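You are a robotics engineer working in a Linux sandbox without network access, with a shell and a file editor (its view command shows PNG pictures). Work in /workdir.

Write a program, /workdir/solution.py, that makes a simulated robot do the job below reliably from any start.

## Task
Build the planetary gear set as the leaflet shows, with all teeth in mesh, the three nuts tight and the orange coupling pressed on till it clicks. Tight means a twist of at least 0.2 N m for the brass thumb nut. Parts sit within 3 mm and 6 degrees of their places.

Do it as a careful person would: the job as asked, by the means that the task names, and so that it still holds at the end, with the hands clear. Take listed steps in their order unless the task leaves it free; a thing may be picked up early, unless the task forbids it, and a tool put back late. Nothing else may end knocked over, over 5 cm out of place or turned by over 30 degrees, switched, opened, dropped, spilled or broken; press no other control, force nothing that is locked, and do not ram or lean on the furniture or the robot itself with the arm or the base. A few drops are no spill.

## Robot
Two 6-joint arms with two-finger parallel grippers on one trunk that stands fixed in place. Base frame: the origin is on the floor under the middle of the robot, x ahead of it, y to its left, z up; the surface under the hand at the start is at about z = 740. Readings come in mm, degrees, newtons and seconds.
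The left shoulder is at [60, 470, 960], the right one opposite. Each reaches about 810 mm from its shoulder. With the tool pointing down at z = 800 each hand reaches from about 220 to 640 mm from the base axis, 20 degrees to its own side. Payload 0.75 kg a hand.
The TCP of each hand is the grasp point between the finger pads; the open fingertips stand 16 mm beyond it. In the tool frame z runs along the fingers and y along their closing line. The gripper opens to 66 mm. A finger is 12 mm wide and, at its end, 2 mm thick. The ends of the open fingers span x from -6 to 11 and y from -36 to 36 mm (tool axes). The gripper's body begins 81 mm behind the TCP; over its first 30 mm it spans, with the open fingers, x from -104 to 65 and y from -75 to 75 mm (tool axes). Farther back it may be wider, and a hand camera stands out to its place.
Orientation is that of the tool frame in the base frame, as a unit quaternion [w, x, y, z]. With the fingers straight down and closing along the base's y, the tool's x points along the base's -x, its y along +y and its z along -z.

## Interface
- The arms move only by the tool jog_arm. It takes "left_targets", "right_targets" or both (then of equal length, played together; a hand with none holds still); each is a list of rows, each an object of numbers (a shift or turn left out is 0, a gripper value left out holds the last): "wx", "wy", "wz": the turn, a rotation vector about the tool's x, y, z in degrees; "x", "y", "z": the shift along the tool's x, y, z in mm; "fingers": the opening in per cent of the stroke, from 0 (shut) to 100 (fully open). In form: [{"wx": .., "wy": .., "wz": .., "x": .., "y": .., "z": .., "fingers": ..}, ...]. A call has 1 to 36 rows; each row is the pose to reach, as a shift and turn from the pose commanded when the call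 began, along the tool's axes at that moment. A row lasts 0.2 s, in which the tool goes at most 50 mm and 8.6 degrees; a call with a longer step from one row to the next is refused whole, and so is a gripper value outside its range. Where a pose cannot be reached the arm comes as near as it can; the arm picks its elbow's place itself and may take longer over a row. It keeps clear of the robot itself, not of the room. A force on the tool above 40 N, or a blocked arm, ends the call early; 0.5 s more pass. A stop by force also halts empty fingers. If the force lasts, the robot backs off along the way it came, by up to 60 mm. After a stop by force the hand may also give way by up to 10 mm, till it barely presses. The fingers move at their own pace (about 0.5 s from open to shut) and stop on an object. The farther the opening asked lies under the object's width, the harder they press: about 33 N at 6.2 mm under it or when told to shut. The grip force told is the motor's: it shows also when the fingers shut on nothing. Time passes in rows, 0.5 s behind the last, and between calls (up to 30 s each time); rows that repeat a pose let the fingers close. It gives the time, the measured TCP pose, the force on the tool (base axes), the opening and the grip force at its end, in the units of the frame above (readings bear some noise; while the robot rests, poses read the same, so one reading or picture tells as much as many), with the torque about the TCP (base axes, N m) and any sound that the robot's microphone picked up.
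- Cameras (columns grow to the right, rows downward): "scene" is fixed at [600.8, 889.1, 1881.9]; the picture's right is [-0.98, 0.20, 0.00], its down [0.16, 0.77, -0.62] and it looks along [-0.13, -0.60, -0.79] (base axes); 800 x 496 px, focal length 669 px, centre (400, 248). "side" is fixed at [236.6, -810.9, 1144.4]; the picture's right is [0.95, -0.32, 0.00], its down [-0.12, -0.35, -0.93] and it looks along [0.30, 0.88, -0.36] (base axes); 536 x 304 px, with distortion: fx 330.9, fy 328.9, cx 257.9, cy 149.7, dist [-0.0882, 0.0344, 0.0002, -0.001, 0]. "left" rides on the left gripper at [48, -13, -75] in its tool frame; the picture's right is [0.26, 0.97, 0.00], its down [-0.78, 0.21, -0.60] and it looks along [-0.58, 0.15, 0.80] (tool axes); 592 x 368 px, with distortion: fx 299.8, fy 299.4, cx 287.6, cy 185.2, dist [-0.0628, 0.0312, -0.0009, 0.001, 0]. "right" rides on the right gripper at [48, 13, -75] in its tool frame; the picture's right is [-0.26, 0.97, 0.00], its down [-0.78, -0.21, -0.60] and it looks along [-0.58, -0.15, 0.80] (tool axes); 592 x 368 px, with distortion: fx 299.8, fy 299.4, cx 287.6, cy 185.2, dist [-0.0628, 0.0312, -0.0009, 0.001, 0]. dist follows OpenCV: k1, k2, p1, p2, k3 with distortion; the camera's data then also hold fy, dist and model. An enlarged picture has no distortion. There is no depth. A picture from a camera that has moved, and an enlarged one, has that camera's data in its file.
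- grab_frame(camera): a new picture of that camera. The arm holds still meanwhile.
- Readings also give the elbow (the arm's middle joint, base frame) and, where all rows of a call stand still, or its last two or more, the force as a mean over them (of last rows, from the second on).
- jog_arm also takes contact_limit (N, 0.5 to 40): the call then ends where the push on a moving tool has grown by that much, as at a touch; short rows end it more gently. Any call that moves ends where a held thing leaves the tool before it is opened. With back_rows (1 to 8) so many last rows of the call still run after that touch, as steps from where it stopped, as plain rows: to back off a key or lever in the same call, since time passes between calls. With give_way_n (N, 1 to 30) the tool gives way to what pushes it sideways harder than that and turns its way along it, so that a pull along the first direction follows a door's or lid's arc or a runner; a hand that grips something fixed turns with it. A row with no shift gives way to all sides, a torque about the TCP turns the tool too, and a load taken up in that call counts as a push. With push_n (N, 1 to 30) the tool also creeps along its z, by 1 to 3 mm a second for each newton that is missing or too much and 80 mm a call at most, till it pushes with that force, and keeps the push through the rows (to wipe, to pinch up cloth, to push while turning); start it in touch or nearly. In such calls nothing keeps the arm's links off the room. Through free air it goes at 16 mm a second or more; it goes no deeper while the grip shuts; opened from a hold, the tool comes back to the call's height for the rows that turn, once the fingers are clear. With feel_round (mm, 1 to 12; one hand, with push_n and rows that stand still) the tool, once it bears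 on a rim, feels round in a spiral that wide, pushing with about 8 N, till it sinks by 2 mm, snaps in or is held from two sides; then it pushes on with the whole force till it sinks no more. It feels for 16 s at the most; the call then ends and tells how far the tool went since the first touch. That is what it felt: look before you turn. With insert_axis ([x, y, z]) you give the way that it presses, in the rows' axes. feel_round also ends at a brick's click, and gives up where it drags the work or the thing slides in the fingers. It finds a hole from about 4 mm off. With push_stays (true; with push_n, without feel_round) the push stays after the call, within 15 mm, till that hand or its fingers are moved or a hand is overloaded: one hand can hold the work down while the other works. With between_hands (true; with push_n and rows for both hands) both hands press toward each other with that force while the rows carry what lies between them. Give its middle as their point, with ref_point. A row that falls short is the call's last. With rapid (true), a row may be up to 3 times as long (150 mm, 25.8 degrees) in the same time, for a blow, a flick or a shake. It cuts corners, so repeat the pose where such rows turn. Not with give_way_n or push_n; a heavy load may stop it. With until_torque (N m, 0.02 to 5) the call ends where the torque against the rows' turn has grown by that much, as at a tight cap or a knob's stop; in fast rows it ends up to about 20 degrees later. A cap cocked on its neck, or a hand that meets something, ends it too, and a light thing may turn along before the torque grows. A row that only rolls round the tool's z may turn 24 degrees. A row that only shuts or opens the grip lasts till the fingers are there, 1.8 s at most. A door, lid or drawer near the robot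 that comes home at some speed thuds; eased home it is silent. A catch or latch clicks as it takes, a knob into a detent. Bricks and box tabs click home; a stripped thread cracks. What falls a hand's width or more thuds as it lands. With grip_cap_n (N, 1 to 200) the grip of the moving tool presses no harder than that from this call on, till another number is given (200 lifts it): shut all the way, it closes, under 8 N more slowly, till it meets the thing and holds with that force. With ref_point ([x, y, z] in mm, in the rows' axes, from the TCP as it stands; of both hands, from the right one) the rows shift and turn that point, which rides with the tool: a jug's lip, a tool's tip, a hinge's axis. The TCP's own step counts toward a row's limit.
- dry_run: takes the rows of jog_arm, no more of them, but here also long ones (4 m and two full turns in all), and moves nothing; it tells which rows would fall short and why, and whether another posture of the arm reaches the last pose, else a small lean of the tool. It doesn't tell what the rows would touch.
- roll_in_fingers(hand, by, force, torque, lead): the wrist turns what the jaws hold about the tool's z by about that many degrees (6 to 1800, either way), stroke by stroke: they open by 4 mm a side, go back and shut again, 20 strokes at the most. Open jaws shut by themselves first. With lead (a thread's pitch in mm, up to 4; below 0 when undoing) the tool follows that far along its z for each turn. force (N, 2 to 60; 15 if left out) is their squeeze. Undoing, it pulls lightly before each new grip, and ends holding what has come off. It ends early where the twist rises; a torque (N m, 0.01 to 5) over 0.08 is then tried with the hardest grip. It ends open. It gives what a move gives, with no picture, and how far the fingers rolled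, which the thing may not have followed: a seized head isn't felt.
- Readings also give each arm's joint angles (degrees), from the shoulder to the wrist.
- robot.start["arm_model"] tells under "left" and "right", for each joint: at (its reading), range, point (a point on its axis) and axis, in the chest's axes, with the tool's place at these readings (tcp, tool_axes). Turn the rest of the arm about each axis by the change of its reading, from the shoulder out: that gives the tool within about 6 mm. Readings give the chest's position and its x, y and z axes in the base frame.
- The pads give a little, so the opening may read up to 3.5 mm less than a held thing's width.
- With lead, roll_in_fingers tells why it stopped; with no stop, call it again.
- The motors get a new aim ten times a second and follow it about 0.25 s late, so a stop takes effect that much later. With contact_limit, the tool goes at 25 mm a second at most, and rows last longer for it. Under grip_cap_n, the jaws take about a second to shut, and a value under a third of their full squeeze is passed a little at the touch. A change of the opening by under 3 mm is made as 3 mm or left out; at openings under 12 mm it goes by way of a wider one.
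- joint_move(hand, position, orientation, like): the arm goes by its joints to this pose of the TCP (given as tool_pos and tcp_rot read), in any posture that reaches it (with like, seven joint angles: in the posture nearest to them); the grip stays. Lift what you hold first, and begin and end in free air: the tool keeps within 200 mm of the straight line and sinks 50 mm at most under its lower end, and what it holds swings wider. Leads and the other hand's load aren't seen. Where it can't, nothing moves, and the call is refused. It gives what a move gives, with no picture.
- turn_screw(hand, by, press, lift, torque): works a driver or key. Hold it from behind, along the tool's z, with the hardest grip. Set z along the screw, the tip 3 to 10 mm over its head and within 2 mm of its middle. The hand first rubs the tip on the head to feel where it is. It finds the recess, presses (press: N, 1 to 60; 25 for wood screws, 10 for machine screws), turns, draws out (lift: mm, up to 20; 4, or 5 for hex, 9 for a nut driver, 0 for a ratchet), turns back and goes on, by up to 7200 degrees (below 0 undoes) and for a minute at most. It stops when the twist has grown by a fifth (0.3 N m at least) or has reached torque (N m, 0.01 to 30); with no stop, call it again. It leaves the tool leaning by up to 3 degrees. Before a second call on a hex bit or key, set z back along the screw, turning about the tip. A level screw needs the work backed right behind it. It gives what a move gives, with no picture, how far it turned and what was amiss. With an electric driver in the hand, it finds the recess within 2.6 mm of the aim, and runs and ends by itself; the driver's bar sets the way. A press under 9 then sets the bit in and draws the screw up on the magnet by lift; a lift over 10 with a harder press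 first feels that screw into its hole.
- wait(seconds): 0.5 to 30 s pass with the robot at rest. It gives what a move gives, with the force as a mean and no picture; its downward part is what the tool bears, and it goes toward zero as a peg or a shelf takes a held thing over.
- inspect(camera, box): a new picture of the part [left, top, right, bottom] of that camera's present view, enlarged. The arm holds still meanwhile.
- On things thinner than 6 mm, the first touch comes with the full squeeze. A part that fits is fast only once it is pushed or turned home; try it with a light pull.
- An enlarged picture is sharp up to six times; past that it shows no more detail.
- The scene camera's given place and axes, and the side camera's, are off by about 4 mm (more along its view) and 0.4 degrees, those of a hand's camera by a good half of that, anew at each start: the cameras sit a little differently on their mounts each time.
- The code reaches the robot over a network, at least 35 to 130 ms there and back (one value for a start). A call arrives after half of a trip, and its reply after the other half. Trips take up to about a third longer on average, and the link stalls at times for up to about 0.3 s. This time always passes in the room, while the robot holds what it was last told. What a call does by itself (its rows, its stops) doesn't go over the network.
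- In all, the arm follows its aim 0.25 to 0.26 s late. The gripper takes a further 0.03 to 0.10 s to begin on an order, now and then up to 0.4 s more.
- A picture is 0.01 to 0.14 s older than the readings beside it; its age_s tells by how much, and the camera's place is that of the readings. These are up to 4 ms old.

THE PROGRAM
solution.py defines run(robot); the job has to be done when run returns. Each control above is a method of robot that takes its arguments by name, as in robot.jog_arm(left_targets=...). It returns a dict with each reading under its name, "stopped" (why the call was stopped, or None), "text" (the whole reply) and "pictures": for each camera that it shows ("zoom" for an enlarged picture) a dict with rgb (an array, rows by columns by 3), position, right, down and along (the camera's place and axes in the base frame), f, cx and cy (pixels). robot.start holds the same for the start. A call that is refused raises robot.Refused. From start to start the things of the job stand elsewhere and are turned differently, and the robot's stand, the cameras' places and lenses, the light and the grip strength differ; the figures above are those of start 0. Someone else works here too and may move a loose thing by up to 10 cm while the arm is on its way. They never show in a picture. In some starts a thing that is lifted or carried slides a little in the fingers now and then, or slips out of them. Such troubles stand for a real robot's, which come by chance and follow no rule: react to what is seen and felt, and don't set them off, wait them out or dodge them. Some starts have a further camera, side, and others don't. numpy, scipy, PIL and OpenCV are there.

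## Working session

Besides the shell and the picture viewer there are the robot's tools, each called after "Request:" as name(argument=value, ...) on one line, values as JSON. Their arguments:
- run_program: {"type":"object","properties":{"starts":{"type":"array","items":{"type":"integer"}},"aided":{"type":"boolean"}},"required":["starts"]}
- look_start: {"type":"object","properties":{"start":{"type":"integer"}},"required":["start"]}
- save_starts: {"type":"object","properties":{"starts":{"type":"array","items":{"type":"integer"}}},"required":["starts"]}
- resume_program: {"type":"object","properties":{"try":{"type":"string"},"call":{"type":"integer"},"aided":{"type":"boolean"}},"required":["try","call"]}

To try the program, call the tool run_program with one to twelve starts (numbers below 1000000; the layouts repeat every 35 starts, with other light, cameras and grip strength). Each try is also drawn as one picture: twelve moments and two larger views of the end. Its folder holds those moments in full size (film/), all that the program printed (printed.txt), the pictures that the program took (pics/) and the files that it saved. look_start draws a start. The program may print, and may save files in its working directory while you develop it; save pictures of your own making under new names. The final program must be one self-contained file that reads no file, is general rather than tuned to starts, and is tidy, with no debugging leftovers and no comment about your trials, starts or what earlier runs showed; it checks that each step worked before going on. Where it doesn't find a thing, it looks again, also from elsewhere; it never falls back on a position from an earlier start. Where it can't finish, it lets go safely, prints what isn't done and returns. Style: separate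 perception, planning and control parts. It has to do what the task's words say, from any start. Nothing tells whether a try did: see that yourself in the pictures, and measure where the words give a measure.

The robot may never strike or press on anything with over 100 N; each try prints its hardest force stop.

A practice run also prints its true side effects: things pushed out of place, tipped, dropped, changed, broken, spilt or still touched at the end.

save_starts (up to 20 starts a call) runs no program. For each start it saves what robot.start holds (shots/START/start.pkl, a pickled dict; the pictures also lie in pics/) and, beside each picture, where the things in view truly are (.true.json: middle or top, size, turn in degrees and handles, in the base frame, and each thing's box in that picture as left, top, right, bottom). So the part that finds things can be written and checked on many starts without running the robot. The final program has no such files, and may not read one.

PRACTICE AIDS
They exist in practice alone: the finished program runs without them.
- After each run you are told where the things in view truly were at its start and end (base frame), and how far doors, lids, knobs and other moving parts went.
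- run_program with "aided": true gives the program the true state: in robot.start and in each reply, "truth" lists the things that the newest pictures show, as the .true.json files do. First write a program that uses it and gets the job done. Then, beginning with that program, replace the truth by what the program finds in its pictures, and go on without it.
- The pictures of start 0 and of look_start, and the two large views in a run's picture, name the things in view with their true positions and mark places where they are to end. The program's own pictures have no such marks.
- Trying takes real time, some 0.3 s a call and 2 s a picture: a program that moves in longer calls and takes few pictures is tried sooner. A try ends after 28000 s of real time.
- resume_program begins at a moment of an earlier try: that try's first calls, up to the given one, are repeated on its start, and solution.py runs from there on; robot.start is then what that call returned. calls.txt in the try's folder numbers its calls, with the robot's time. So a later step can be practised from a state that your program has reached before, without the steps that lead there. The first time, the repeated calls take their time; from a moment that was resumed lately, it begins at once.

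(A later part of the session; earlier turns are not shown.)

View /workdir/runs/049_start86/film.png

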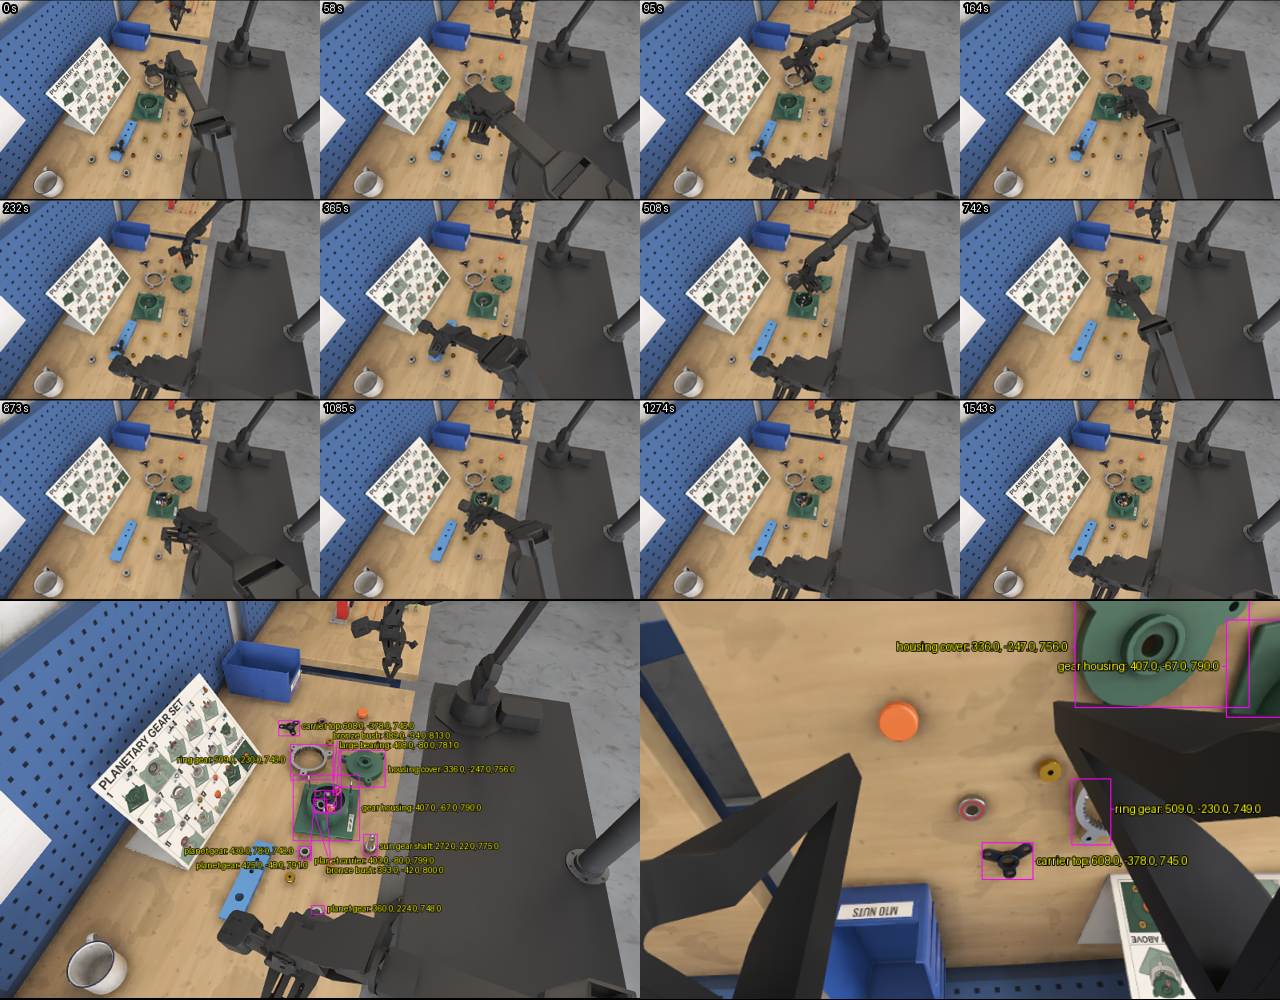

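```bash
cd /workdir; sed -n '111,300p' runs/049_start86/log.txt | cut -c1-175
```

```text
 193  321.7 MOUNT right large bearing (441 -410) cost 4.0 head 9 lean 0 -> (408 -70)
 195  329.4  loose 0.87 [-0.2 -0.2  0.7 -0.  -0.  -0. ]
 198  334.0  gripped w 40.8 F 28.9 err [ 0.9  0.6 -1.3]
 200  335.9  held 0.86 n171 [-0.2  0.3  0.2  0.1 -0.1 -0. ]
 202  342.6  held 0.85 n172 [ 0. -0.  0.  0.  0.  0.]
 203  342.6  align [ 1.4  0.6 12.4  0.1 -0.   0.2] asm 0.71 n116 [-0.5 -0.3  0.2] 
 205  343.9  align [ 1.4 -0.3 10.6  0.  -0.   0. ] asm 0.70 n111 [-0.4 -0.3  0.1] 
 207  345.1  align [ 0.8 -0.5  8.7 -0.   0.1 -0. ] asm 0.70 n112 [-0.5 -0.   0.2] 
 208  346.9  sink -1.2 [ 0.5  0.4  0.7  0.2  0.  -0.1] F [0.9 1.9 7.1]
 213  352.4   asm 0.75 n182 [-0.6 -0.   0.1] 
 214  352.4  seated 0.91 n182 [ 0.1  0.1  0.6  0.1 -0.  -0.1]
 214  352.4 MOUNT left planet carrier (547 231) cost 3.8 head -11 lean 24 -> (408 -70)
 217  362.1  loose 0.77 [ 2.9  3.6  0.1  0.  -0.   0.4]
 220  366.3  gripped w 11.2 F 28.1 err [-0.   0.4  0.5]
 221  368.2  ~off l [-1.7  1.5 -7.2] [0.1, 0.82, -0.2, -0.37, 0.42, 0.5] sag [0.0, 0.6, -0.1, 0.0, 0.3, 0.0] True
 222  368.2  held 0.77 n151 [-0.3 -0.3 -0.1 -0.   0.2  0. ]
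 224  374.6  held 0.78 n151 [-0.2  0.1  0.   0.1  0.2  0.1]
 225  374.6  align [ 0.3  1.3 15.8  0.2  0.3  0.4] asm 0.76 n151 [ 0.1 -0.3  0. ] 
 226  376.0  ~off l [-1.1  1.9 -4. ] [-0.03, 0.05, 0.58, 0.13, -0.22, -0.05] sag [0.1, 0.6, 0.2, 0.1, 0.1, -0.0] True
 227  376.0  align [-1.8  1.  11.   0.2  0.2 -0.1] asm 0.76 n146 [ 0.3 -0.2 -0.1] 
 229  377.2  align [-0.2 -0.4 12.7 -0.1 -0.1 -0. ] asm 0.73 n147 [ 0.1 -0.2  0.1] 
 230  379.0  sink 4.0 [ 2.1 -1.4  9.5 -0.4 -0.6 -0.2] F [-1.   0.3  5.8]
 231  379.0  held 0.75 n152 [-0.4  0.2  0.   0.3  0.6  0.3]
 232  383.2  ! work 1.5 4 [-2.9  2.1  0.9  0.8  0.7 -0.1] F [1.3 0.6 0.4]
 233  384.5  sink 4.0 [-1.6  1.4  1.6  0.4  0.4 -0. ] F [  7.3 -12.1  -6.8]
 234  384.5  held 0.72 n146 [ 2.  -1.5  0.1 -2.3 -2.9  2. ]
 235  386.1  sink -3.0 [ 0.6 -0.5  0.  -0.   0.  -0. ] F [-11.6  17.6   0.6]
 236  386.1  held 0.73 n147 [-0.2  0.1 -0.   0.2  0.3  0.1]
 241  392.5   asm 0.80 n148 [0.1 0.1 0.3] 
 242  392.5  seated 0.74 n132 [ 0.8 -0.2 -0.1  0.1 -0.   0. ]
 242  392.5 MOUNT right planet pin (343 -358) cost 0.0 head 22 lean 0 -> (385 -88)
 245  402.3  loose 0.70 [-0.1  0.3  0.1  0.  -0.  -0. ]
 249  407.5  gripped w 8.6 F 28.8 err [ 0.2 -1.3 -0.2]
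 251  409.3  held 0.88 n54 [-0.2  0.4  1.   0.8  0.3 -0. ]
 253  415.1  held 0.86 n55 [ 0.  -0.1  0.1 -0.  -0.1 -0. ]
 254  415.1  align [-0.2 -0.5 13.1 -0.4 -0.3  0.2] asm 0.77 n127 [ 0.1 -0.   0.2] carrier 0.72 60.4
 255  417.6  sink 0.6 [ 0.4 -0.9  0.1 -0.2 -0.2 -0.1] F [2.5 2.2 7.9]
 260  423.6   asm 0.75 n302 [ 0.2  0.1 -0.1] carrier 0.73 61.0
 261  423.6  seated 0.84 n82 [-0.  -0.   0.8  0.3 -0.1  0. ]
 261  423.6 MOUNT right planet pin (272 -21) cost 0.1 head 65 lean 0 -> (437 -82)
 263  428.1  loose 0.65 [ 0.3 -1.7  0.3  0.1  0.   0. ]
 266  432.2  gripped w 8.4 F 29.2 err [ 0.1 -0.1 -0.3]
 268  434.1  held 0.84 n54 [ 0.2 -0.1  1.9  0.4 -0.9 -0. ]
 270  439.1  held 0.81 n54 [-0.1  0.   0.1  0.1  0.2  0. ]
 271  439.1  align [ 1.2 -0.6 15.8 -0.1  0.1  0.2] asm 0.64 n153 [-0.1 -0.2  0.2] carrier 0.64 60.8
 273  440.6  align [-0.5 -0.3  9.2 -0.2  0.2 -0.1] asm 0.65 n141 [-0.1 -0.3 -0. ] carrier 0.63 60.9
 274  442.5  sink 0.6 [-0.2 -0.6  1.6 -0.2 -0.1 -0.1] F [-1.4 -1.3  3.2]
 279  448.0   asm 0.70 n220 [ 0.3 -0.1 -0.3] carrier 0.63 60.4
 280  448.0  seated 0.84 n82 [-0.2  0.   1.5  1.  -0.6 -0.1]
 280  448.0 MOUNT left planet pin (258 189) cost 2.8 head -85 lean 12 -> (406 -41)
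 283  458.3  loose 0.69 [ 1.6  1.8 -0.4 -0.1 -0.   0. ]
 287  463.4  gripped w 8.6 F 29.1 err [-1.   0.7 -0.3]
 289  465.2  held 0.84 n50 [-0.1 -0.1  0.1 -0.6 -0.6 -0.1]
 290  472.5  ~off l [-2.9 -1.5 -3.8] [-0.37, 0.71, -0.72, 0.24, 0.52, -0.48] sag [0.2, 0.8, -0.7, 0.2, 0.3, 0.0] True
 291  472.5  held 0.80 n50 [-0.1  0.1  0.2 -0.1  0.2  0. ]
 292  472.5  align [-2.5 -1.1 10.4  0.5  0.3  0.2] asm 0.72 n142 [-0.1 -0.1  0.2] carrier 0.74 60.2
 294  473.9  align [ 0.1 -0.1  8.5  0.2  0.3  0. ] asm 0.71 n134 [0.2 0.  0.1] carrier 0.77 60.4
 295  475.5  sink 0.6 [ 0.9 -1.9  5.7 -0.5 -0.2  0.1] F [ 3.9 -4.3  5.1]
 296  475.5  held 0.79 n50 [-0.   0.1  0.1 -0.   0.1  0. ]
 297  479.8  ! work 1.5 4 [-4.5  2.3 -1.2  0.7  0.5 -0.4] F [ 3.  -4.3  6.7]
 298  481.1  sink 0.6 [-0.  -0.1  1.7 -0.1  0.2  0.1] F [-6.7 10.3 -2.6]
 303  486.8   asm 0.73 n238 [ 0.1 -0.  -0. ] carrier 0.72 56.0
 304  486.8  seated 0.78 n82 [ 0.2 -0.6  0.3 -1.9 -0.7 -0. ]
 304  486.8 MOUNT right bronze bush (401 -349) cost 0.3 head 20 lean 0 -> (383 -86)
 307  497.1  loose 0.75 [ 0.7  1.1  0.4 -0.  -0.  -0. ]
 310  501.2  gripped w 13.2 F 29.5 err [-0.9  0.7  0.1]
 312  503.0  held 0.84 n67 [-0.   0.1  0.7 -0.2 -0.   0. ]
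 314  508.2  held 0.85 n65 [ 0.5  0.6 -0.8  0.7 -0.8 -0. ]
 315  508.2  align [ 0.9  0.1 32.4  0.6 -0.8 -0.2] asm 0.74 n154 [-0.  -0.1 -0. ] carrier 0.75 56.3
 317  509.6  align [ 0.2 -1.1 31.2 -0.2 -0.1  0. ] asm 0.74 n144 [-0.1 -0.1  0.1] carrier 0.75 56.2
 319  510.8  align [ 0.5  0.3 31.   0.  -0.  -0. ] asm 0.73 n149 [-0.1 -0.1  0.1] carrier 0.80 56.3
 320  513.0  sink 18.0 [ 0.3 -1.  18.8  0.1 -0.1 -0.1] F [1.4 2.  3.3]
 321  515.1  sink 6.8 [ 0.5 -0.   7.6  0.1 -0.1 -0. ] F [0.6 2.2 3.2]
 322  516.9  sink -3.0 [ 0.2 -0.3 -0.3  0.1 -0.2 -0.3] F [-2.7 -3.6  6.5]
 327  522.3   asm 0.73 n298 [-0.   0.  -0.1] carrier 0.71 57.1
 328  522.3  seated 0.86 n89 [0.3 0.1 0.7 0.1 0.2 0. ]
 328  522.3 MOUNT right bronze bush (282 88) cost 1.3 head 38 lean 6 -> (406 -41)
 330  527.6  loose 0.73 [ 2.1  2.3  0.3 -0.   0.  -0. ]
 332  530.8  ~off r [1.5 3.2 4. ] [-0.06, 0.09, -0.92, 0.11, 0.14, -0.13] sag [0.0, -0.4, 0.5, -0.0, -0.3, 0.0] True
 333  531.8  ~off r [-0.2 -1.8 -3.7] [-0.04, 0.06, 0.6, -0.01, -0.36, -0.0] sag [0.0, -0.4, 0.9, -0.0, -0.4, 0.0] True
 335  533.9  gripped w 13.2 F 28.8 err [ 0.4 -0.5  1.4]
 337  535.7  held 0.72 n68 [ 0.6 -0.3 -2.1 -3.3  0.9  0.1]
 339  540.4  held 0.87 n68 [-0.   0.2  0.7  2.5 -2.5 -0.1]
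 340  540.4  align [-1.2 -1.4 33.6  2.3 -2.7 -0.3] asm 0.71 n169 [-0.1 -0.1  0.1] carrier 0.69 56.7
 342  542.5  align [-0.9 -1.1 28.7  0.1 -0.1  0.2] asm 0.70 n173 [-0.2 -0.3  0.2] carrier 0.71 56.7
 344  543.8  align [ 0.  -0.3 28.9 -0.2  0.2  0. ] asm 0.70 n168 [-0.1 -0.4  0.1] carrier 0.71 56.6
 345  545.8  sink 18.0 [ 1.4  1.  19.9 -0.  -0.2 -0.1] F [0.4 0.1 3. ]
 346  547.9  sink 7.9 [ 1.   0.6  9.6 -0.  -0.2 -0.1] F [1.6 1.6 3.5]
 347  549.9  sink -2.4 [ 1.3  0.8 -0.7  0.1 -0.1 -0.2] F [ 0.1 -0.4  4.2]
 352  555.2   asm 0.71 n198 [-0.4 -0.1 -0.1] carrier 0.65 56.7
 353  555.2  seated 0.83 n77 [ 1.   0.7 -0.4  0.1  0.2  0. ]
 353  555.2 MOUNT left bronze bush (473 245) cost 4.9 head 16 lean 24 -> (435 -85)
 354  560.9  ~off r [2.4 1.6 4.6] [0.45, 0.25, -1.14, -0.3, 0.89, 0.34] sag [0.2, -0.3, 0.2, -0.1, 0.1, 0.2] True
 356  565.3  loose 0.84 [ 1.5  3.2 -0.3  0.  -0.  -0. ]
 359  569.7  gripped w 13.2 F 29.0 err [-0.  -1.1  0.7]
 361  571.6  held 0.87 n70 [ 1.6 -0.1 -0.1 -0.7 -1.2  0.3]
 362  577.9  ~off l [-1.1  0.4 -8.4] [-0.03, 0.73, 0.03, -0.14, -0.2, 0.14] sag [0.1, 0.7, -0.2, 0.1, -0.2, 0.0] True
 363  577.9  held 0.79 n70 [-0.   0.1 -0.2  0.2  0.3 -0.1]
 364  577.9  align [-1.9 -1.4 24.1 -0.   0.9 -0.2] asm 0.81 n74 [ 0.1 -0.2 -0.1] carrier 0.71 56.7
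 366  579.5  align [-0.6  0.2 27.9  0.   0.6 -0. ] asm 0.88 n70 [ 0.3 -0.1  0.1] carrier 0.72 56.5
 367  581.3  sink 18.0 [ 2.2  0.9 22.2  0.2 -0.5 -0.1] F [ 12.4 -18.6  -1.6]
 368  581.3  held 0.71 n70 [-0.5 -0.3  0.4 -0.1  0.3 -0. ]
 369  585.5  ! work 1.5 4 [-9.1  4.3  0.7 -0.7  2.   0.6] F [ 2.4  0.9 -1.6]
 370  588.2  sink 18.0 [ 2.8  0.6 21.3  0.  -0.6 -0. ] F [ 11.2 -17.2  -3.7]
 371  588.2  held 0.83 n71 [ 0.1  0.1  0.3  1.1 -2.  -0.2]
 372  592.4  ! work 3.0 6 [-8.7 -0.6  5.1 -0.9  2.3  0. ] F [-11.4  16.    1.2]
 373  594.6  sink 18.0 [ 1.3  1.3 20.   0.1 -0.5 -0.1] F [ 0.7 -1.2 -5.2]
 374  596.6  sink 8.0 [ 0.2  0.3  5.8 -0.  -0.3 -0.1] F [ 5.2 -6.2  1.9]
 375  598.3  sink -3.0 [ 3.1  0.9  2.   0.2 -0.9 -0. ] F [-3.6  6.7  1.9]
 376  598.3  held 0.67 n35 [ 0.2  0.1 -0.2 -0.8  2.8  0. ]
 377  602.5  ! work 1.5 4 [-1.8 -0.3 -0.8 -0.1  0.5 -0.1] F [-7.2 10.3  4.2]
 378  603.5  sink -3.0 [ 1.7  0.9  0.2  0.2 -0.5 -0. ] F [ 0.9 -2.1  3.4]
 383  608.9   asm 0.79 n87 [ 0.  -0.1 -0. ] carrier 0.47 57.8
 384  608.9  seated 0.91 n64 [ 0.9  0.4  0.3 -0.   0.4 -0. ]
 384  608.9 MOUNT left planet gear (648 313) cost 1.8 head -15 lean 12 -> (407 -40)
 386  616.0  loose 0.85 [ 0.5  5.2  0.5  0.   0.  -0. ]
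 389  620.2  gripped w 32.2 F 29.1 err [-0.7  0.5 -0.6]
 391  622.0  held 0.80 n85 [-0.  -0.3  1.1  0.1 -0.1 -7.1]
 393  628.9  held 0.84 n85 [-0.1  0.   0.1  0.1  0.2  0.1]
 394  628.9  align [ 0.9 -1.4 29.3 -0.   0.1  1.8] asm 0.73 n131 [-0.   0.  -0.1] carrier 0.46 58.8
 396  630.5  align [-0.1  1.  26.1 -0.1 -0.   0. ] asm 0.75 n121 [0.4 0.  0.3] carrier 0.49 58.8
 398  631.5  align [ 0.4  0.3 26.4 -0.1 -0.  -0.1] asm 0.75 n121 [-0.1  0.1  0. ] carrier 0.48 58.7
 399  633.6  sink 16.0 [ 2.7  0.8 22.9  0.2 -0.7  0.1] F [-1.4  2.5  8.4]
 400  633.6  held 0.84 n85 [ 0.  -0.  -0.  -0.1 -0.1 -0. ]
 401  637.8  ! work 1.5 4 [-3.2 -0.2 19.2 -0.6  0.5  0.1] F [-2.1  3.8  8.8]
 402  639.0  sink 16.0 [ 1.1  1.7 19.9  0.1 -0.6  0.4] F [ 7.9 -9.8 10.6]
 403  639.0  held 0.84 n85 [-0.1 -0.1  0.1 -0.4  0.3 -0.2]
 404  643.2  ! work 3.0 6 [-4.6 -1.2 10.  -0.7  1.2 -0.2] F [-1.3  2.6  4.3]
 405  644.7  sink 16.0 [-2.4  0.9 10.4 -0.2  0.6  0.1] F [ 5.9 -8.1 -4.1]
 406  645.7  sink 8.4 [-0.5  1.3  9.   0.   0.1  0.2] F [ 13.1 -18.3  -0.1]
 407  647.8  sink -3.0 [ 0.1  5.5  7.9  0.3 -0.6  0.5] F [-5.3  9.4 12.2]
 408  647.8  held 0.85 n77 [-0.2 -0.   0.2 -0.4  1.1 -0.1]
 409  652.0  ! work 1.5 4 [-1.4  2.5  7.5  0.1 -0.1  0.3] F [ 8.6 -9.1 12.5]
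 410  654.1  sink -3.0 [ 0.3  7.6  7.2  0.4 -1.1  0.8] F [ 7.  -6.4 14.3]
 411  654.1  held 0.85 n78 [-0.4 -0.1  0.3 -0.4  0.8 -0.1]
 412  658.3  ! work 3.0 6 [-2.2  4.3  7.3 -0.2 -0.1  0.9] F [-3.1  5.7  8.1]
 413  660.1  sink -3.0 [-0.5  8.   6.7  0.6 -1.   1. ] F [ 4.6 -2.4 11.7]
 414  660.1  held 0.84 n73 [-0.3  0.   0.1  0.1  2.5  0.4]
 415  664.3  ! work 1.5 9 [-1.4  4.8  6.7 -0.4 -0.3  0.9] F [ 3.9 -3.5 14. ]
 416  666.2  sink -3.0 [ 0.1  8.3  6.4  0.4 -0.9  0.9] F [ 6.6 -5.6 13.2]
 417  666.2  held 0.85 n73 [-0.4  0.   0.2  0.1  2.1  0.2]
 418  670.4  ! work 3.0 9 [-1.6  5.2  6.9 -0.2 -0.4  1.1] F [ 10.  -11.6  15.5]
 419  672.2  sink -3.0 [-0.6  7.9  6.7  0.4 -1.   1.4] F [ 1.5  1.8 12. ]
 420  672.2  held 0.83 n69 [-0.  -0.   0.   0.   0.4  0.1]
 420  672.2 !! MISHAP the planet gear caught on its way in
 423  679.8  held 0.87 n82 [ 0. -0. -0.  0.  0.  0.]
 424  681.4  sink 6.0 [ 0.8  0.1  6.4  0.2 -0.2 -0.1] F [-7.3  7.3  3. ]
 425  683.1  sink -3.0 [ 3.4  0.5 -0.   0.2 -0.8 -0. ] F [-4.8  4.4  4.7]
 428  687.6 MOUNT left planet gear (433 78) cost 1.8 head -46 lean 12 -> (407 -40)
 430  690.5  loose 0.88 [ 0.8  0.1  0.  -0.   0.  -0. ]
 434  696.1  gripped w 32.2 F 29.0 err [-0.7  0.   0.4]
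 435  698.0  ~off l [-1.1  2.1 -3.6] [0.08, 0.44, -0.19, -0.05, 0.64, 0.19] sag [0.2, 0.4, -0.4, 0.1, 0.5, 0.1] True
 436  698.0  held 0.83 n85 [ 0.  -0.4  0.2 -0.3 -0.3  0.4]
 437  703.0  ~off l [-1.4  0.5 -4.8] [-0.19, 0.03, 0.82, 0.33, -0.64, -0.11] sag [0.1, 0.4, 0.1, 0.2, 0.2, 0.0] True
 438  703.0  held 0.83 n85 [ 0.   0.  -0.   0.1  0.   0.1]
 439  703.0  align [-0.9 -2.  25.4  0.1  0.4 -0.9] asm 0.74 n126 [-0.1  0.2  0.2] carrier 0.31 58.2
 441  704.4  align [-0.5 -0.4 22.4 -0.3  0.3 -0.1] asm 0.76 n123 [ 0.  -0.2 -0. ] carrier 0.25 59.0
 442  706.0  sink 16.0 [ 1.7  1.3 20.9  0.3 -0.5  0.2] F [-1.3  2.4 -3.4]
 443  706.0  held 0.83 n85 [ 0.1  0.  -0.   0.  -0.1  0. ]
 444  710.3  ! work 1.5 4 [-3.3  0.1 12.  -0.4  1.2  0.1] F [-9.6 14.2  0.4]
 445  711.5  sink 16.0 [ 1.   1.8 15.9  0.1 -0.   0.3] F [ 12.4 -14.4  -4.4]
 446  713.0  sink 8.4 [ 3.2  2.6 13.7  0.5 -0.7  0.4] F [ 13.4 -16.9  -1.3]
 447  713.0  held 0.83 n84 [-0.1 -0.1  0.1 -0.2  0.2  0. ]
 448  717.2  ! work 1.5 4 [-2.4  1.   8.3 -0.2  0.6  0.2] F [0.1 0.3 4.1]
 449  718.2  sink 8.4 [ 0.6  2.3  9.8  0.3 -0.5  0.1] F [ 11.7 -14.4  -3. ]
 450  720.3  sink -2.2 [ 1.8  7.8  8.9  0.7 -1.3  0.5] F [ 4.9 -3.8 10.2]
 451  720.3  held 0.85 n84 [ 0.   0.  -0.1  0.  -0.  -0.1]
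 452  724.5  ! work 1.5 4 [-2.5  4.   6.6 -0.   0.1  0.7] F [-4.9  6.1  4.1]
 453  726.3  sink -2.2 [ 1.9  6.3  3.2  0.6 -1.   0.3] F [ 5.3 -5.9  5.1]
 454  726.3  held 0.85 n71 [-0.4 -0.   0.2 -0.4  2.2  0.4]
 455  730.5  ! work 3.0 6 [ 1.   6.6  2.9  0.3 -0.7  1. ] F [-2.5  4.8  6.2]
 456  732.2  sink -2.2 [ 1.5  6.4  2.9  0.2 -0.8  1. ] F [ 6.6 -7.4  4. ]
 457  732.2  held 0.86 n68 [ 0.1  0.  -0.1  0.1 -0.2 -0. ]
 458  736.4  ! work 1.5 9 [ 1.9  6.1  1.   0.1 -0.8  1.7] F [ 3.6 -4.8  6. ]
 459  737.8  sink -2.2 [ 1.9  5.9  3.5  0.5 -0.8  1. ] F [  9.9 -12.4  -3. ]
 460  737.8  held 0.86 n71 [-0.2 -0.   0.1  0.   0.2  0.1]
 461  742.2  ! work 3.0 9 [ 1.6  5.3  1.7  0.1 -0.8  1.4] F [ 4.  -5.7  8.2]
 462  743.7  sink -2.2 [ 2.7  5.1  1.5  0.3 -1.   0.9] F [ 3.8 -4.3  3. ]
 467  749.2   asm 0.69 n193 [0.2 0.1 0. ] carrier 0.33 57.3
 468  749.2  seated 0.29 n75 [ 2.9  4.5  2.2  1.  -2.7 -0.9]
 470  752.1   asm 0.68 n243 [-0.1  0.2 -0.1] carrier 0.31 58.4
 471  752.1  seated 0.34 n85 [-0.3 -0.2 17.9  0.3  0.3  0. ]
 473  757.1   asm 0.70 n263 [ 0.3 -0.2 -0. ] carrier 0.34 59.3
 474  757.1  seated 0.36 n81 [ 0.2 -0.1 10.9 -1.9  0.3 -3.4]
 474  757.1 !! MISHAP the planet gear does not sit in its place
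 474  757.1 SEARCH planet gear
 477  767.6 scanned right (394 -87) missing 1
 480  771.0 identify (304 283) a40 r7 None  | thumb nut 0.07 n80 planet pin 0.06 n76 bronze bush 0.05 n99 0.1s
 480  771.0 scanned right (427 -82) missing 1
 482  776.3 scanned right (377 -61) missing 1
```

```bash
cd /workdir; cat src/j_arm.py; sed -n 1,215p src/i_plan.py
```

```text
# ======================================================================== control

class Arm:
    """One arm with its gripper and camera. It is told true poses, and makes up for the joints' sag and friction."""

    STIFFNESS = np.array([1.05, 4.0, 4.0, 1.0, 2.5, 0.5])        # of the joints, in N m a degree

    def __init__(self, robot, model):
        self.robot, self.model, self.side = robot, model, model.side
        start = robot.start['pictures'][self.side]
        self.lens = float(start['f']), np.array([start['cx'], start['cy']]), np.array(start['rgb'].shape[1::-1])
        self.extra_sag, self.extra_friction, self.sounds = np.zeros(6), np.zeros(6), []
        self.note(robot.start)
        self.lose_track()

    def read_pose(self, reply):
        w, x, y, z = reply[self.side + '_tcp_rot']
        return pose(Rotation.from_quat([x, y, z, w]).as_matrix(), reply[self.side + '_tool_pos'])

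    def note(self, reply):
        self.reply, self.joints = reply, solve_joints(self.side, self.read_pose(reply))
        self.width, self.force = reply[self.side + '_gripper_width'], np.array(reply[self.side + '_wrist_force'])
        self.sounds += re.findall(r'\w+', str(reply.get('heard', '')))

    @property
    def tool(self):
        return self.model.tool(self.joints)

    def droop(self, joints):
        """How far each joint sags from its command, and how far friction makes it trail."""
        load = shoulder_load(self.side, joints)
        sag = np.array([0, 0.139 * load + 0.06, 0.35, 0, 0, 0]) + self.extra_sag
        friction = np.array([0.12, 0.315 + 0.062 * abs(load), 0.3, 0.1, 0.25, 0.15]) + self.extra_friction
        return sag, np.maximum(friction, 0.03)

    def lose_track(self, stopped=False):
        """Guesses the commanded pose after a call that changed it by itself."""
        sag = 0 if stopped else self.droop(self.joints)[0]
        self.command, self.tracked = chain(self.side, self.joints - sag)[0], False

    def anchor(self):
        """In free air: tells the commanded pose outright, so that it is known again."""
        if not self.tracked:
            x, y, z, w = Rotation.from_matrix(self.command[:3, :3]).as_quat()
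            try:
                self.note(self.robot.joint_move(hand=self.side, position=self.command[:3, 3].tolist(),
                                                orientation=[float(w), float(x), float(y), float(z)]))
                self.tracked = True
            except self.robot.Refused:
                pass

    def send(self, commands, opening=None, **options):
        """Plays commanded poses as rows; gives the reason if the call was stopped."""
        steps = []
        for command in commands:
            steps += between(steps[-1] if steps else self.command, command, 48, 8.3)
        for first in range(0, len(steps), 36):
            rows = [dict(zip(('x', 'y', 'z', 'wx', 'wy', 'wz'), pose_twist(inverse(self.command) @ step).tolist()))
                    for step in steps[first:first + 36]]
            if opening is not None:
                rows[0]['fingers'] = float(np.clip(100 * opening / STROKE, 0, 100))
            self.note(self.robot.jog_arm(**{self.side + '_targets': rows}, **options))
            self.command = steps[first:first + 36][-1]
            if self.reply['stopped']:
                self.lose_track(stopped=True)
                return self.reply['stopped']
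            if 'out of reach' in self.reply['text']:
                self.lose_track()
                return 'out of reach'
        return None

    def lead_for(self, joints, force):
        """How far the joints' commands must lead for the fingertips to push with this force."""
        tool, points, axes = chain(self.side, joints)
        return np.cross(axes, apply(tool, Gripper.PINCH) - points) @ force / 1000 / self.STIFFNESS

    def follow(self, path, free=True, forces=None, **options):
        """Takes the tool along true poses, a row each, pushing with the given forces if any.

        Moves in free air teach the arm its sag and friction.
        """
        sag, friction = self.droop(self.joints)
        last = self.joints
        way = np.clip((solve_joints(self.side, self.command) + sag - last) / friction, -1, 1)
        commands = []
        for tool, force in zip(path, itertools.repeat(np.zeros(3)) if forces is None else forces):
            goal = self.model.joints_for(self.model.bent(tool, 6))
            (sag, friction), lead = self.droop(goal), self.lead_for(goal, force)
            way, last = np.clip(way + (goal - last) / 0.04, -1, 1), goal
            commands.append(chain(self.side, goal - sag + lead + np.clip(way + lead / 0.07, -1, 1) * friction)[0])
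        stopped = self.send(commands, **options)
        if free and forces is None and not stopped and np.abs(self.joints - last).max() < 5:
            miss = (self.joints - last) * (np.abs(way) > 0.99)
            scatter = np.clip(miss, -0.3, 0.3)
            self.extra_sag = np.clip(self.extra_sag + 0.3 * scatter + 0.8 * (miss - scatter), -4, 4)
            self.extra_friction = np.clip(self.extra_friction - 0.08 * scatter * way, -0.4, 0.5)
        return stopped

    def glide(self, goal, step=12.0, **options):
        """Moves straight to a pose, slowing down toward its end."""
        start = self.tool
        near = between(goal, start, min(step, 4.0), 1.5)[0]
        return self.follow(between(start, near, step) + between(near, goal, 2.0, 0.8), **options)

    def grip(self, opening, **options):
        """Moves the fingers alone."""
        return self.send([self.command], opening, **options)

    def look(self, points=None, margin=0.1):
        """A picture from the hand's camera, enlarged round the given points."""
        focal, centre, size = self.lens
        low, high = np.zeros(2), size
        if points is not None:
            seen = apply(inverse(self.tool @ self.model.mount), points)
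            pixels = np.clip(seen[:, :2] / np.maximum(seen[:, 2:], 1) * focal + centre, 0, size)
            low, high = pixels.min(0), pixels.max(0)
        box = size * np.clip(np.max((high - low) / size) * (1 + 2 * margin), 1 / 6, 1)
        corner = np.clip((low + high - box) / 2, 0, size - box)
        reply = self.robot.inspect(camera=self.side, box=[int(v) for v in np.r_[corner, corner + box]])
        picture = Picture(reply['pictures']['zoom'], self.model, self.width)
        self.joints = picture.joints
        return picture


# ======================================================================== planning

Grasp = collections.namedtuple('Grasp', 'cost heading lean side')
Plan = collections.namedtuple('Plan', 'cost action arm thing grasp goal blockers ground', defaults=((), None))
LEANS = (0, 6, 12, 18, 24, 30, 36, 41, 44, 47, 50, 53)
MOST_LOAD = 11.3                                    # N m; the shoulder lifts little more than this
TIGHTNESS = {7.0: 0.0, 4.0: 0.3, 2.0: 1.2, 0.7: 4.0, 0.0: math.inf}
WALLS = {HOUSING: 51.0, RING: 49.9}                 # what is too wide for the gripper is taken by its wall
EXTRA_MOVE = 3.0                                    # the cost of carrying a part once more


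def cheapest(plans):
    return min((plan for plan in plans if plan and plan.cost < math.inf), key=lambda plan: plan.cost, default=None)


def reach_of(side, point):
    return np.linalg.norm((point - SHOULDERS[side])[..., :2], axis=-1)


def viewpoint(model, point, distance, lean=0.0, swing=0.0, roll=0.0, bank=0.0):
    """A pose of the tool, as near to the wish as the arm allows, from which its camera sees a point over the fingertips."""
    heading = bearing_of(point - SHOULDERS[model.side])
    for farther, more, share in itertools.product((0, 40, 80, 140), range(0, 48 - int(lean), 4), (1.0, 0.7, 0.4)):
        rotation = about_z(heading + swing * share) @ about_x(bank * share) @ about_y(-lean - more) @ DOWN @ about_z(roll * share)
        eye = point - rotation @ unit([-0.36, 0, 0.93]) * (distance + farther)
        tool = pose(rotation, eye - rotation @ MOUNTS[model.side][:3, 3])
        if model.reaches(tool) and model.joints_for(tool)[2] > 26 and tool[2, 3] > TABLE + 115 and tool[0, 3] < 590:
            return tool
    return None


def survey_views(model, distance):
    """Poses from which an arm's camera looks down on its share of the table."""
    sign = np.sign(SHOULDERS[model.side][1])
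    aims = [SHOULDERS[model.side] * [1, 1, 0] + polar(radius, sign * angle, TABLE)
            for radius in range(300, 800, 70) for angle in range(-70, 21, 10)]
    views = [viewpoint(model, aim, distance, -12, swing) for aim in aims if aim[0] > 250 for swing in (-35, 0, 35)]
    return [view for view in views if view is not None]


def grasp_pose(kind, placed, heading, lean, side=0):
    """The tool's pose that holds a part at this pose; side tells which side of a wide part's wall is held."""
    rotation, slant, pinch, tips = leaning(heading, lean), math.radians(lean), Gripper.PINCH, kind.grip[1]
    droop = 3 * math.cos(slant) + 5 * math.sin(slant)                  # of the fingertips' corner under the pinch
    if tilt_of(placed) > TOPPLED:
        spot = np.maximum(apply(placed, UP * (tips + 5.5)), [-math.inf, -math.inf, TABLE + 1.5 + droop])
        return pose(rotation, spot - rotation @ pinch)
    if kind is NUT:                                 # it is turned on the wrist's axis, and carried by its upper half
        pinch, tips = (pinch, tips + lean / 8.5) if lean else (pinch * [0, 1, 1], tips)
    spot = polar(side * WALLS.get(kind, 0), heading + 90, tips + droop)
    tilt = aligning(UP, placed[:3, 2])
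    return pose(tilt @ rotation, placed[:3, 3] + tilt @ (spot - rotation @ pinch))


def strain(model, tool, rise, weight):
    """How awkward it is for an arm to take a weight up and down by rise over this pose."""
    poses = tool, shifted(tool, UP * rise)
    if not all(model.reaches(each) for each in poses):
        return math.inf
    joints = np.array([model.joints_for(each) for each in poses])
    load = max(shoulder_load(model.side, each, weight) for each in joints)
    if load > MOST_LOAD:
        return math.inf
    return ((max(0.0, load - MOST_LOAD + 0.9) / 0.5) ** 2 + (max(0.0, 40 - joints[:, 2].min()) / 11) ** 2
            + (joints[0, 5] / 70) ** 2 + max(0.0, 30 - joints[:, 4].min()) / 10)


def grasp_cost(model, kind, placed, grasp, rise, spare, obstacles, weight):
    tool = grasp_pose(kind, placed, *grasp[1:])
    cost = strain(model, tool, rise, weight)
    if cost < math.inf:
        cost += TIGHTNESS[Gripper(min(kind.grip[0] + spare, STROKE)).clearance(tool, obstacles)]
    return cost


def obstacles_round(bench, thing, placed, turning=False):
    """What the gripper must miss when it holds a thing at this pose, with what stands out on that thing itself."""
    points = np.vstack([bench.obstacles(thing), bench.table.clutter])
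    points = points[np.linalg.norm(points[:, :2] - placed[:2, 3], axis=1) < 200]
    if (thing.kind in WALLS or thing.toppled) and not turning:
        crown, held = thing.kind.shape.crown, WALLS.get(thing.kind, 0) + thing.kind.grip[0] / 2
        points = np.vstack([points, apply(placed, crown[np.linalg.norm(crown[:, :2], axis=1) > held + 1 + 4 * thing.toppled])])
    return points


def grasps(model, thing, lean, obstacles, weight):
    """The ways to take a thing with this lean, best first."""
    ahead, wide = bearing_of(thing.position - SHOULDERS[model.side]), thing.kind in WALLS
    angles = np.arange(-105, 106, 7.5 if wide else 15)
    if TOPPLED < tilt_of(thing.pose) < 170:         # the fingers must close across its axis
        angles = wrap(bearing_of(thing.pose[:3, 2]) - ahead + np.array([0, 180]))
    ways = [Grasp(0.0, ahead + angle, lean, side) for angle in angles for side in ((1, -1) if wide else (0,))]

    def cost(way):
        failed = sum(side == model.side and abs(wrap(heading - way.heading)) < 12 for side, heading in thing.failures)
        return lean / 8 + 0.7 * failed + grasp_cost(model, thing.kind, thing.pose, way, 20, 12, obstacles, weight)

    return sorted(way for way in (way._replace(cost=cost(way)) for way in ways) if way.cost < math.inf)


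def plan_move(arms, bench, thing, goals, mounting, leans=LEANS):
    """The best way for one of the arms to take a thing and set it at one of the goals; None if there is none."""
    kind, best = thing.kind, Plan(math.inf, 'mount' if mounting else 'carry', None, thing, None, None)
    rise = kind.catches[0] + 5 if mounting else 25
    here = obstacles_round(bench, thing, thing.pose)
    there = [obstacles_round(bench, thing, goal, not mounting) for goal in goals]
    for lean, arm in itertools.product(leans, arms):
        if lean / 8 >= best.cost or max(reach_of(arm.side, thing.position), min(reach_of(arm.side, goal[:3, 3]) for goal in goals)) > 810:
            continue
        takes = grasps(arm.model, thing, lean, here, kind.weight)
        for goal, obstacles in zip(goals, there) if takes else ():
            ahead = bearing_of(goal[:3, 3] - SHOULDERS[arm.side])
            if kind.period and mounting:
                options = [(take, ahead + wrap(take.heading + yaw_of(goal) - yaw_of(thing.pose) - ahead, kind.period) + extra)
                           for take in takes for extra in (0, -kind.period, kind.period)]
            else:
                options = [(takes[0], ahead + angle) for angle in range(-105, 106, 15)]
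            for take, heading in options:
                if take.cost < best.cost and abs(heading - ahead) < 110:
                    cost = take.cost + grasp_cost(arm.model, kind, goal, take._replace(heading=heading), rise, 6, obstacles, kind.weight)
                    if cost < best.cost:
                        placed = upright(goal[:3, 3], yaw_of(thing.pose) + heading - take.heading)
                        best = best._replace(cost=cost, arm=arm, grasp=take, goal=placed)
    return cheapest([best])


def plan_mounting(arms, bench, thing):
    """The best way to take a part straight to its place."""
    return plan_move(arms, bench, thing, bench.slots(thing.kind), True, (0,) if thing.kind is NUT else LEANS)


def price_of(blockers):
    return sum(EXTRA_MOVE * max(1.0, blocker.kind.weight / 2) for blocker in blockers)


def with_blockers(plan, movable, *later):
    """The plan with those of the movable parts that are in its way or in that of the later plans."""
    moves, kind = [plan, *later], plan.thing.kind
    tools = [grasp_pose(kind, move.thing.pose, *move.grasp[1:]) for move in moves]
    tools += [move.goal @ inverse(move.thing.pose) @ tool for move, tool in zip(moves, tools)]
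    gripper, landing = Gripper(min(kind.grip[0] + 12, STROKE)), apply(plan.goal, kind.shape.crown)
    blockers = [other for other in movable if min(gripper.clearance(tool, other.crown) for tool in tools) < 2
                or plan.action == 'carry' and gaps_to(landing, other.crown).min() < 10]
    swept = np.vstack([apply(tool, Gripper.UNDERSIDE * share) for tool in tools for share in np.linspace(0.2, 1, 5)])
    ground = np.vstack([landing, swept[swept[:, 2] < TABLE + 25 + max([other.kind.height for other in blockers], default=0)]])
    return plan._replace(cost=plan.cost + price_of(blockers), blockers=blockers, ground=ground)


def free_spots(bench, thing, costs_of, count, keep_off=()):
    """A few places on the table, well apart, with room for this thing and the fingers; the cheapest first."""
    radius = 0.8 * thing.kind.radius if thing.kind.period else thing.kind.radius
    spots = TableMap.CELLS[::2, ::2][bench.table.room[::2, ::2] > min(0.6 * radius + 24, 47)]
    middles = [other.position for other in bench.things if other is not thing]
    taken = np.vstack([bench.obstacles(thing), bench.table.clutter, middles, *keep_off])
    gaps = cKDTree(taken[:, :2]).query(spots[:, :2])[0] - thing.kind.radius
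    cramped = (np.maximum(0, 45 - gaps) / 18) ** 2 + (np.maximum(0, 285 - spots[:, 0]) / 22) ** 2
    costs = np.where((gaps > 10) & (spots[:, 0] > 245), costs_of(spots) + cramped, math.inf)
    chosen = []
    while len(chosen) < count and len(spots) and costs.min() < math.inf:
        chosen.append(spots[costs.argmin()])
        costs[np.linalg.norm(spots - chosen[-1], axis=1) < 30] = math.inf
    return chosen


def stretch(side, kind, points):
    """A rough cost of handling a kind of part at these points."""
    reach = reach_of(side, points)
    return (np.maximum(0, reach - 570 + 18 * kind.weight) / 35) ** 2 + (np.maximum(0, 300 - reach) / 35) ** 2


def plan_relay(arms, builder, bench, thing, movable=()):
    """The best way to bring a part to a spot from which the builder mounts it well; the movable parts may have to make way."""
    others = [other for other in bench.things if other is not thing and other not in movable]
    cleared, plans = bench.imagine(others + [thing]), []
    for arm in [arm for arm in arms if reach_of(arm.side, thing.position) < 810]:
        def costs_of(spots):
            least = min(reach_of(arm.side, thing.position) - 120, 640)
            crowding = sum(price_of([other]) * (np.linalg.norm(spots - other.position, axis=1) < other.kind.radius + thing.kind.radius + 15)
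                           for other in movable)
            return (stretch(builder.side, thing.kind, spots) + stretch(arm.side, thing.kind, spots) + crowding
                    + (np.maximum(0, least - reach_of(arm.side, spots)) / 60) ** 2)

        for spot in free_spots(cleared, thing, costs_of, 4):
            first = plan_move([arm], cleared, thing, [upright(spot)], False)
            moved = first and Thing(thing.kind, first.goal)
            if second := first and plan_mounting([builder], bench.imagine(others + [moved]), moved):
                plans.append(with_blockers(first._replace(cost=first.cost + second.cost + EXTRA_MOVE), movable, second))
    return cheapest(plans)


def handover_spots(builder, bench):
    """The places at which both arms can lift the ring gear, if it is on the other arm's side."""
    spots = TableMap.CELLS[::2, ::2][bench.table.room[::2, ::2] > 55]
    needed = any(ring.position[1] * SHOULDERS[builder.side][1] < 0 for ring in bench.loose(RING))
    return spots[needed & (np.maximum(reach_of('left', spots), reach_of('right', spots)) < 575)]


def handover_cost(gaps):
    """The cost of leaving only these gaps round the places at which the ring gear can be handed over."""
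    return (np.maximum(0, RING.radius + 24 - gaps.max(-1)) / 5) ** 2 if gaps.size else 0.0


def plan_clearing(arms, builder, bench, thing, ground):
    """The best way to carry a part off some ground."""
    plans, handovers = [], handover_spots(builder, bench)
    for arm in [arm for arm in arms if reach_of(arm.side, thing.position) < 810]:
        def costs_of(spots):
            gaps = np.linalg.norm(spots[:, None] - handovers, axis=2) - thing.kind.radius
            crowding = handover_cost(np.minimum(gaps, gaps_to(bench.housing.crown, handovers))) * (thing.kind is not RING)
            return (stretch(arm.side, thing.kind, spots) + np.minimum(stretch(builder.side, thing.kind, spots), EXTRA_MOVE)
                    + np.minimum(crowding, 2 * EXTRA_MOVE) + np.linalg.norm(spots - thing.position, axis=1) / 400)

        for spot in free_spots(bench, thing, costs_of, 3, [ground, [thing.position]]):
```

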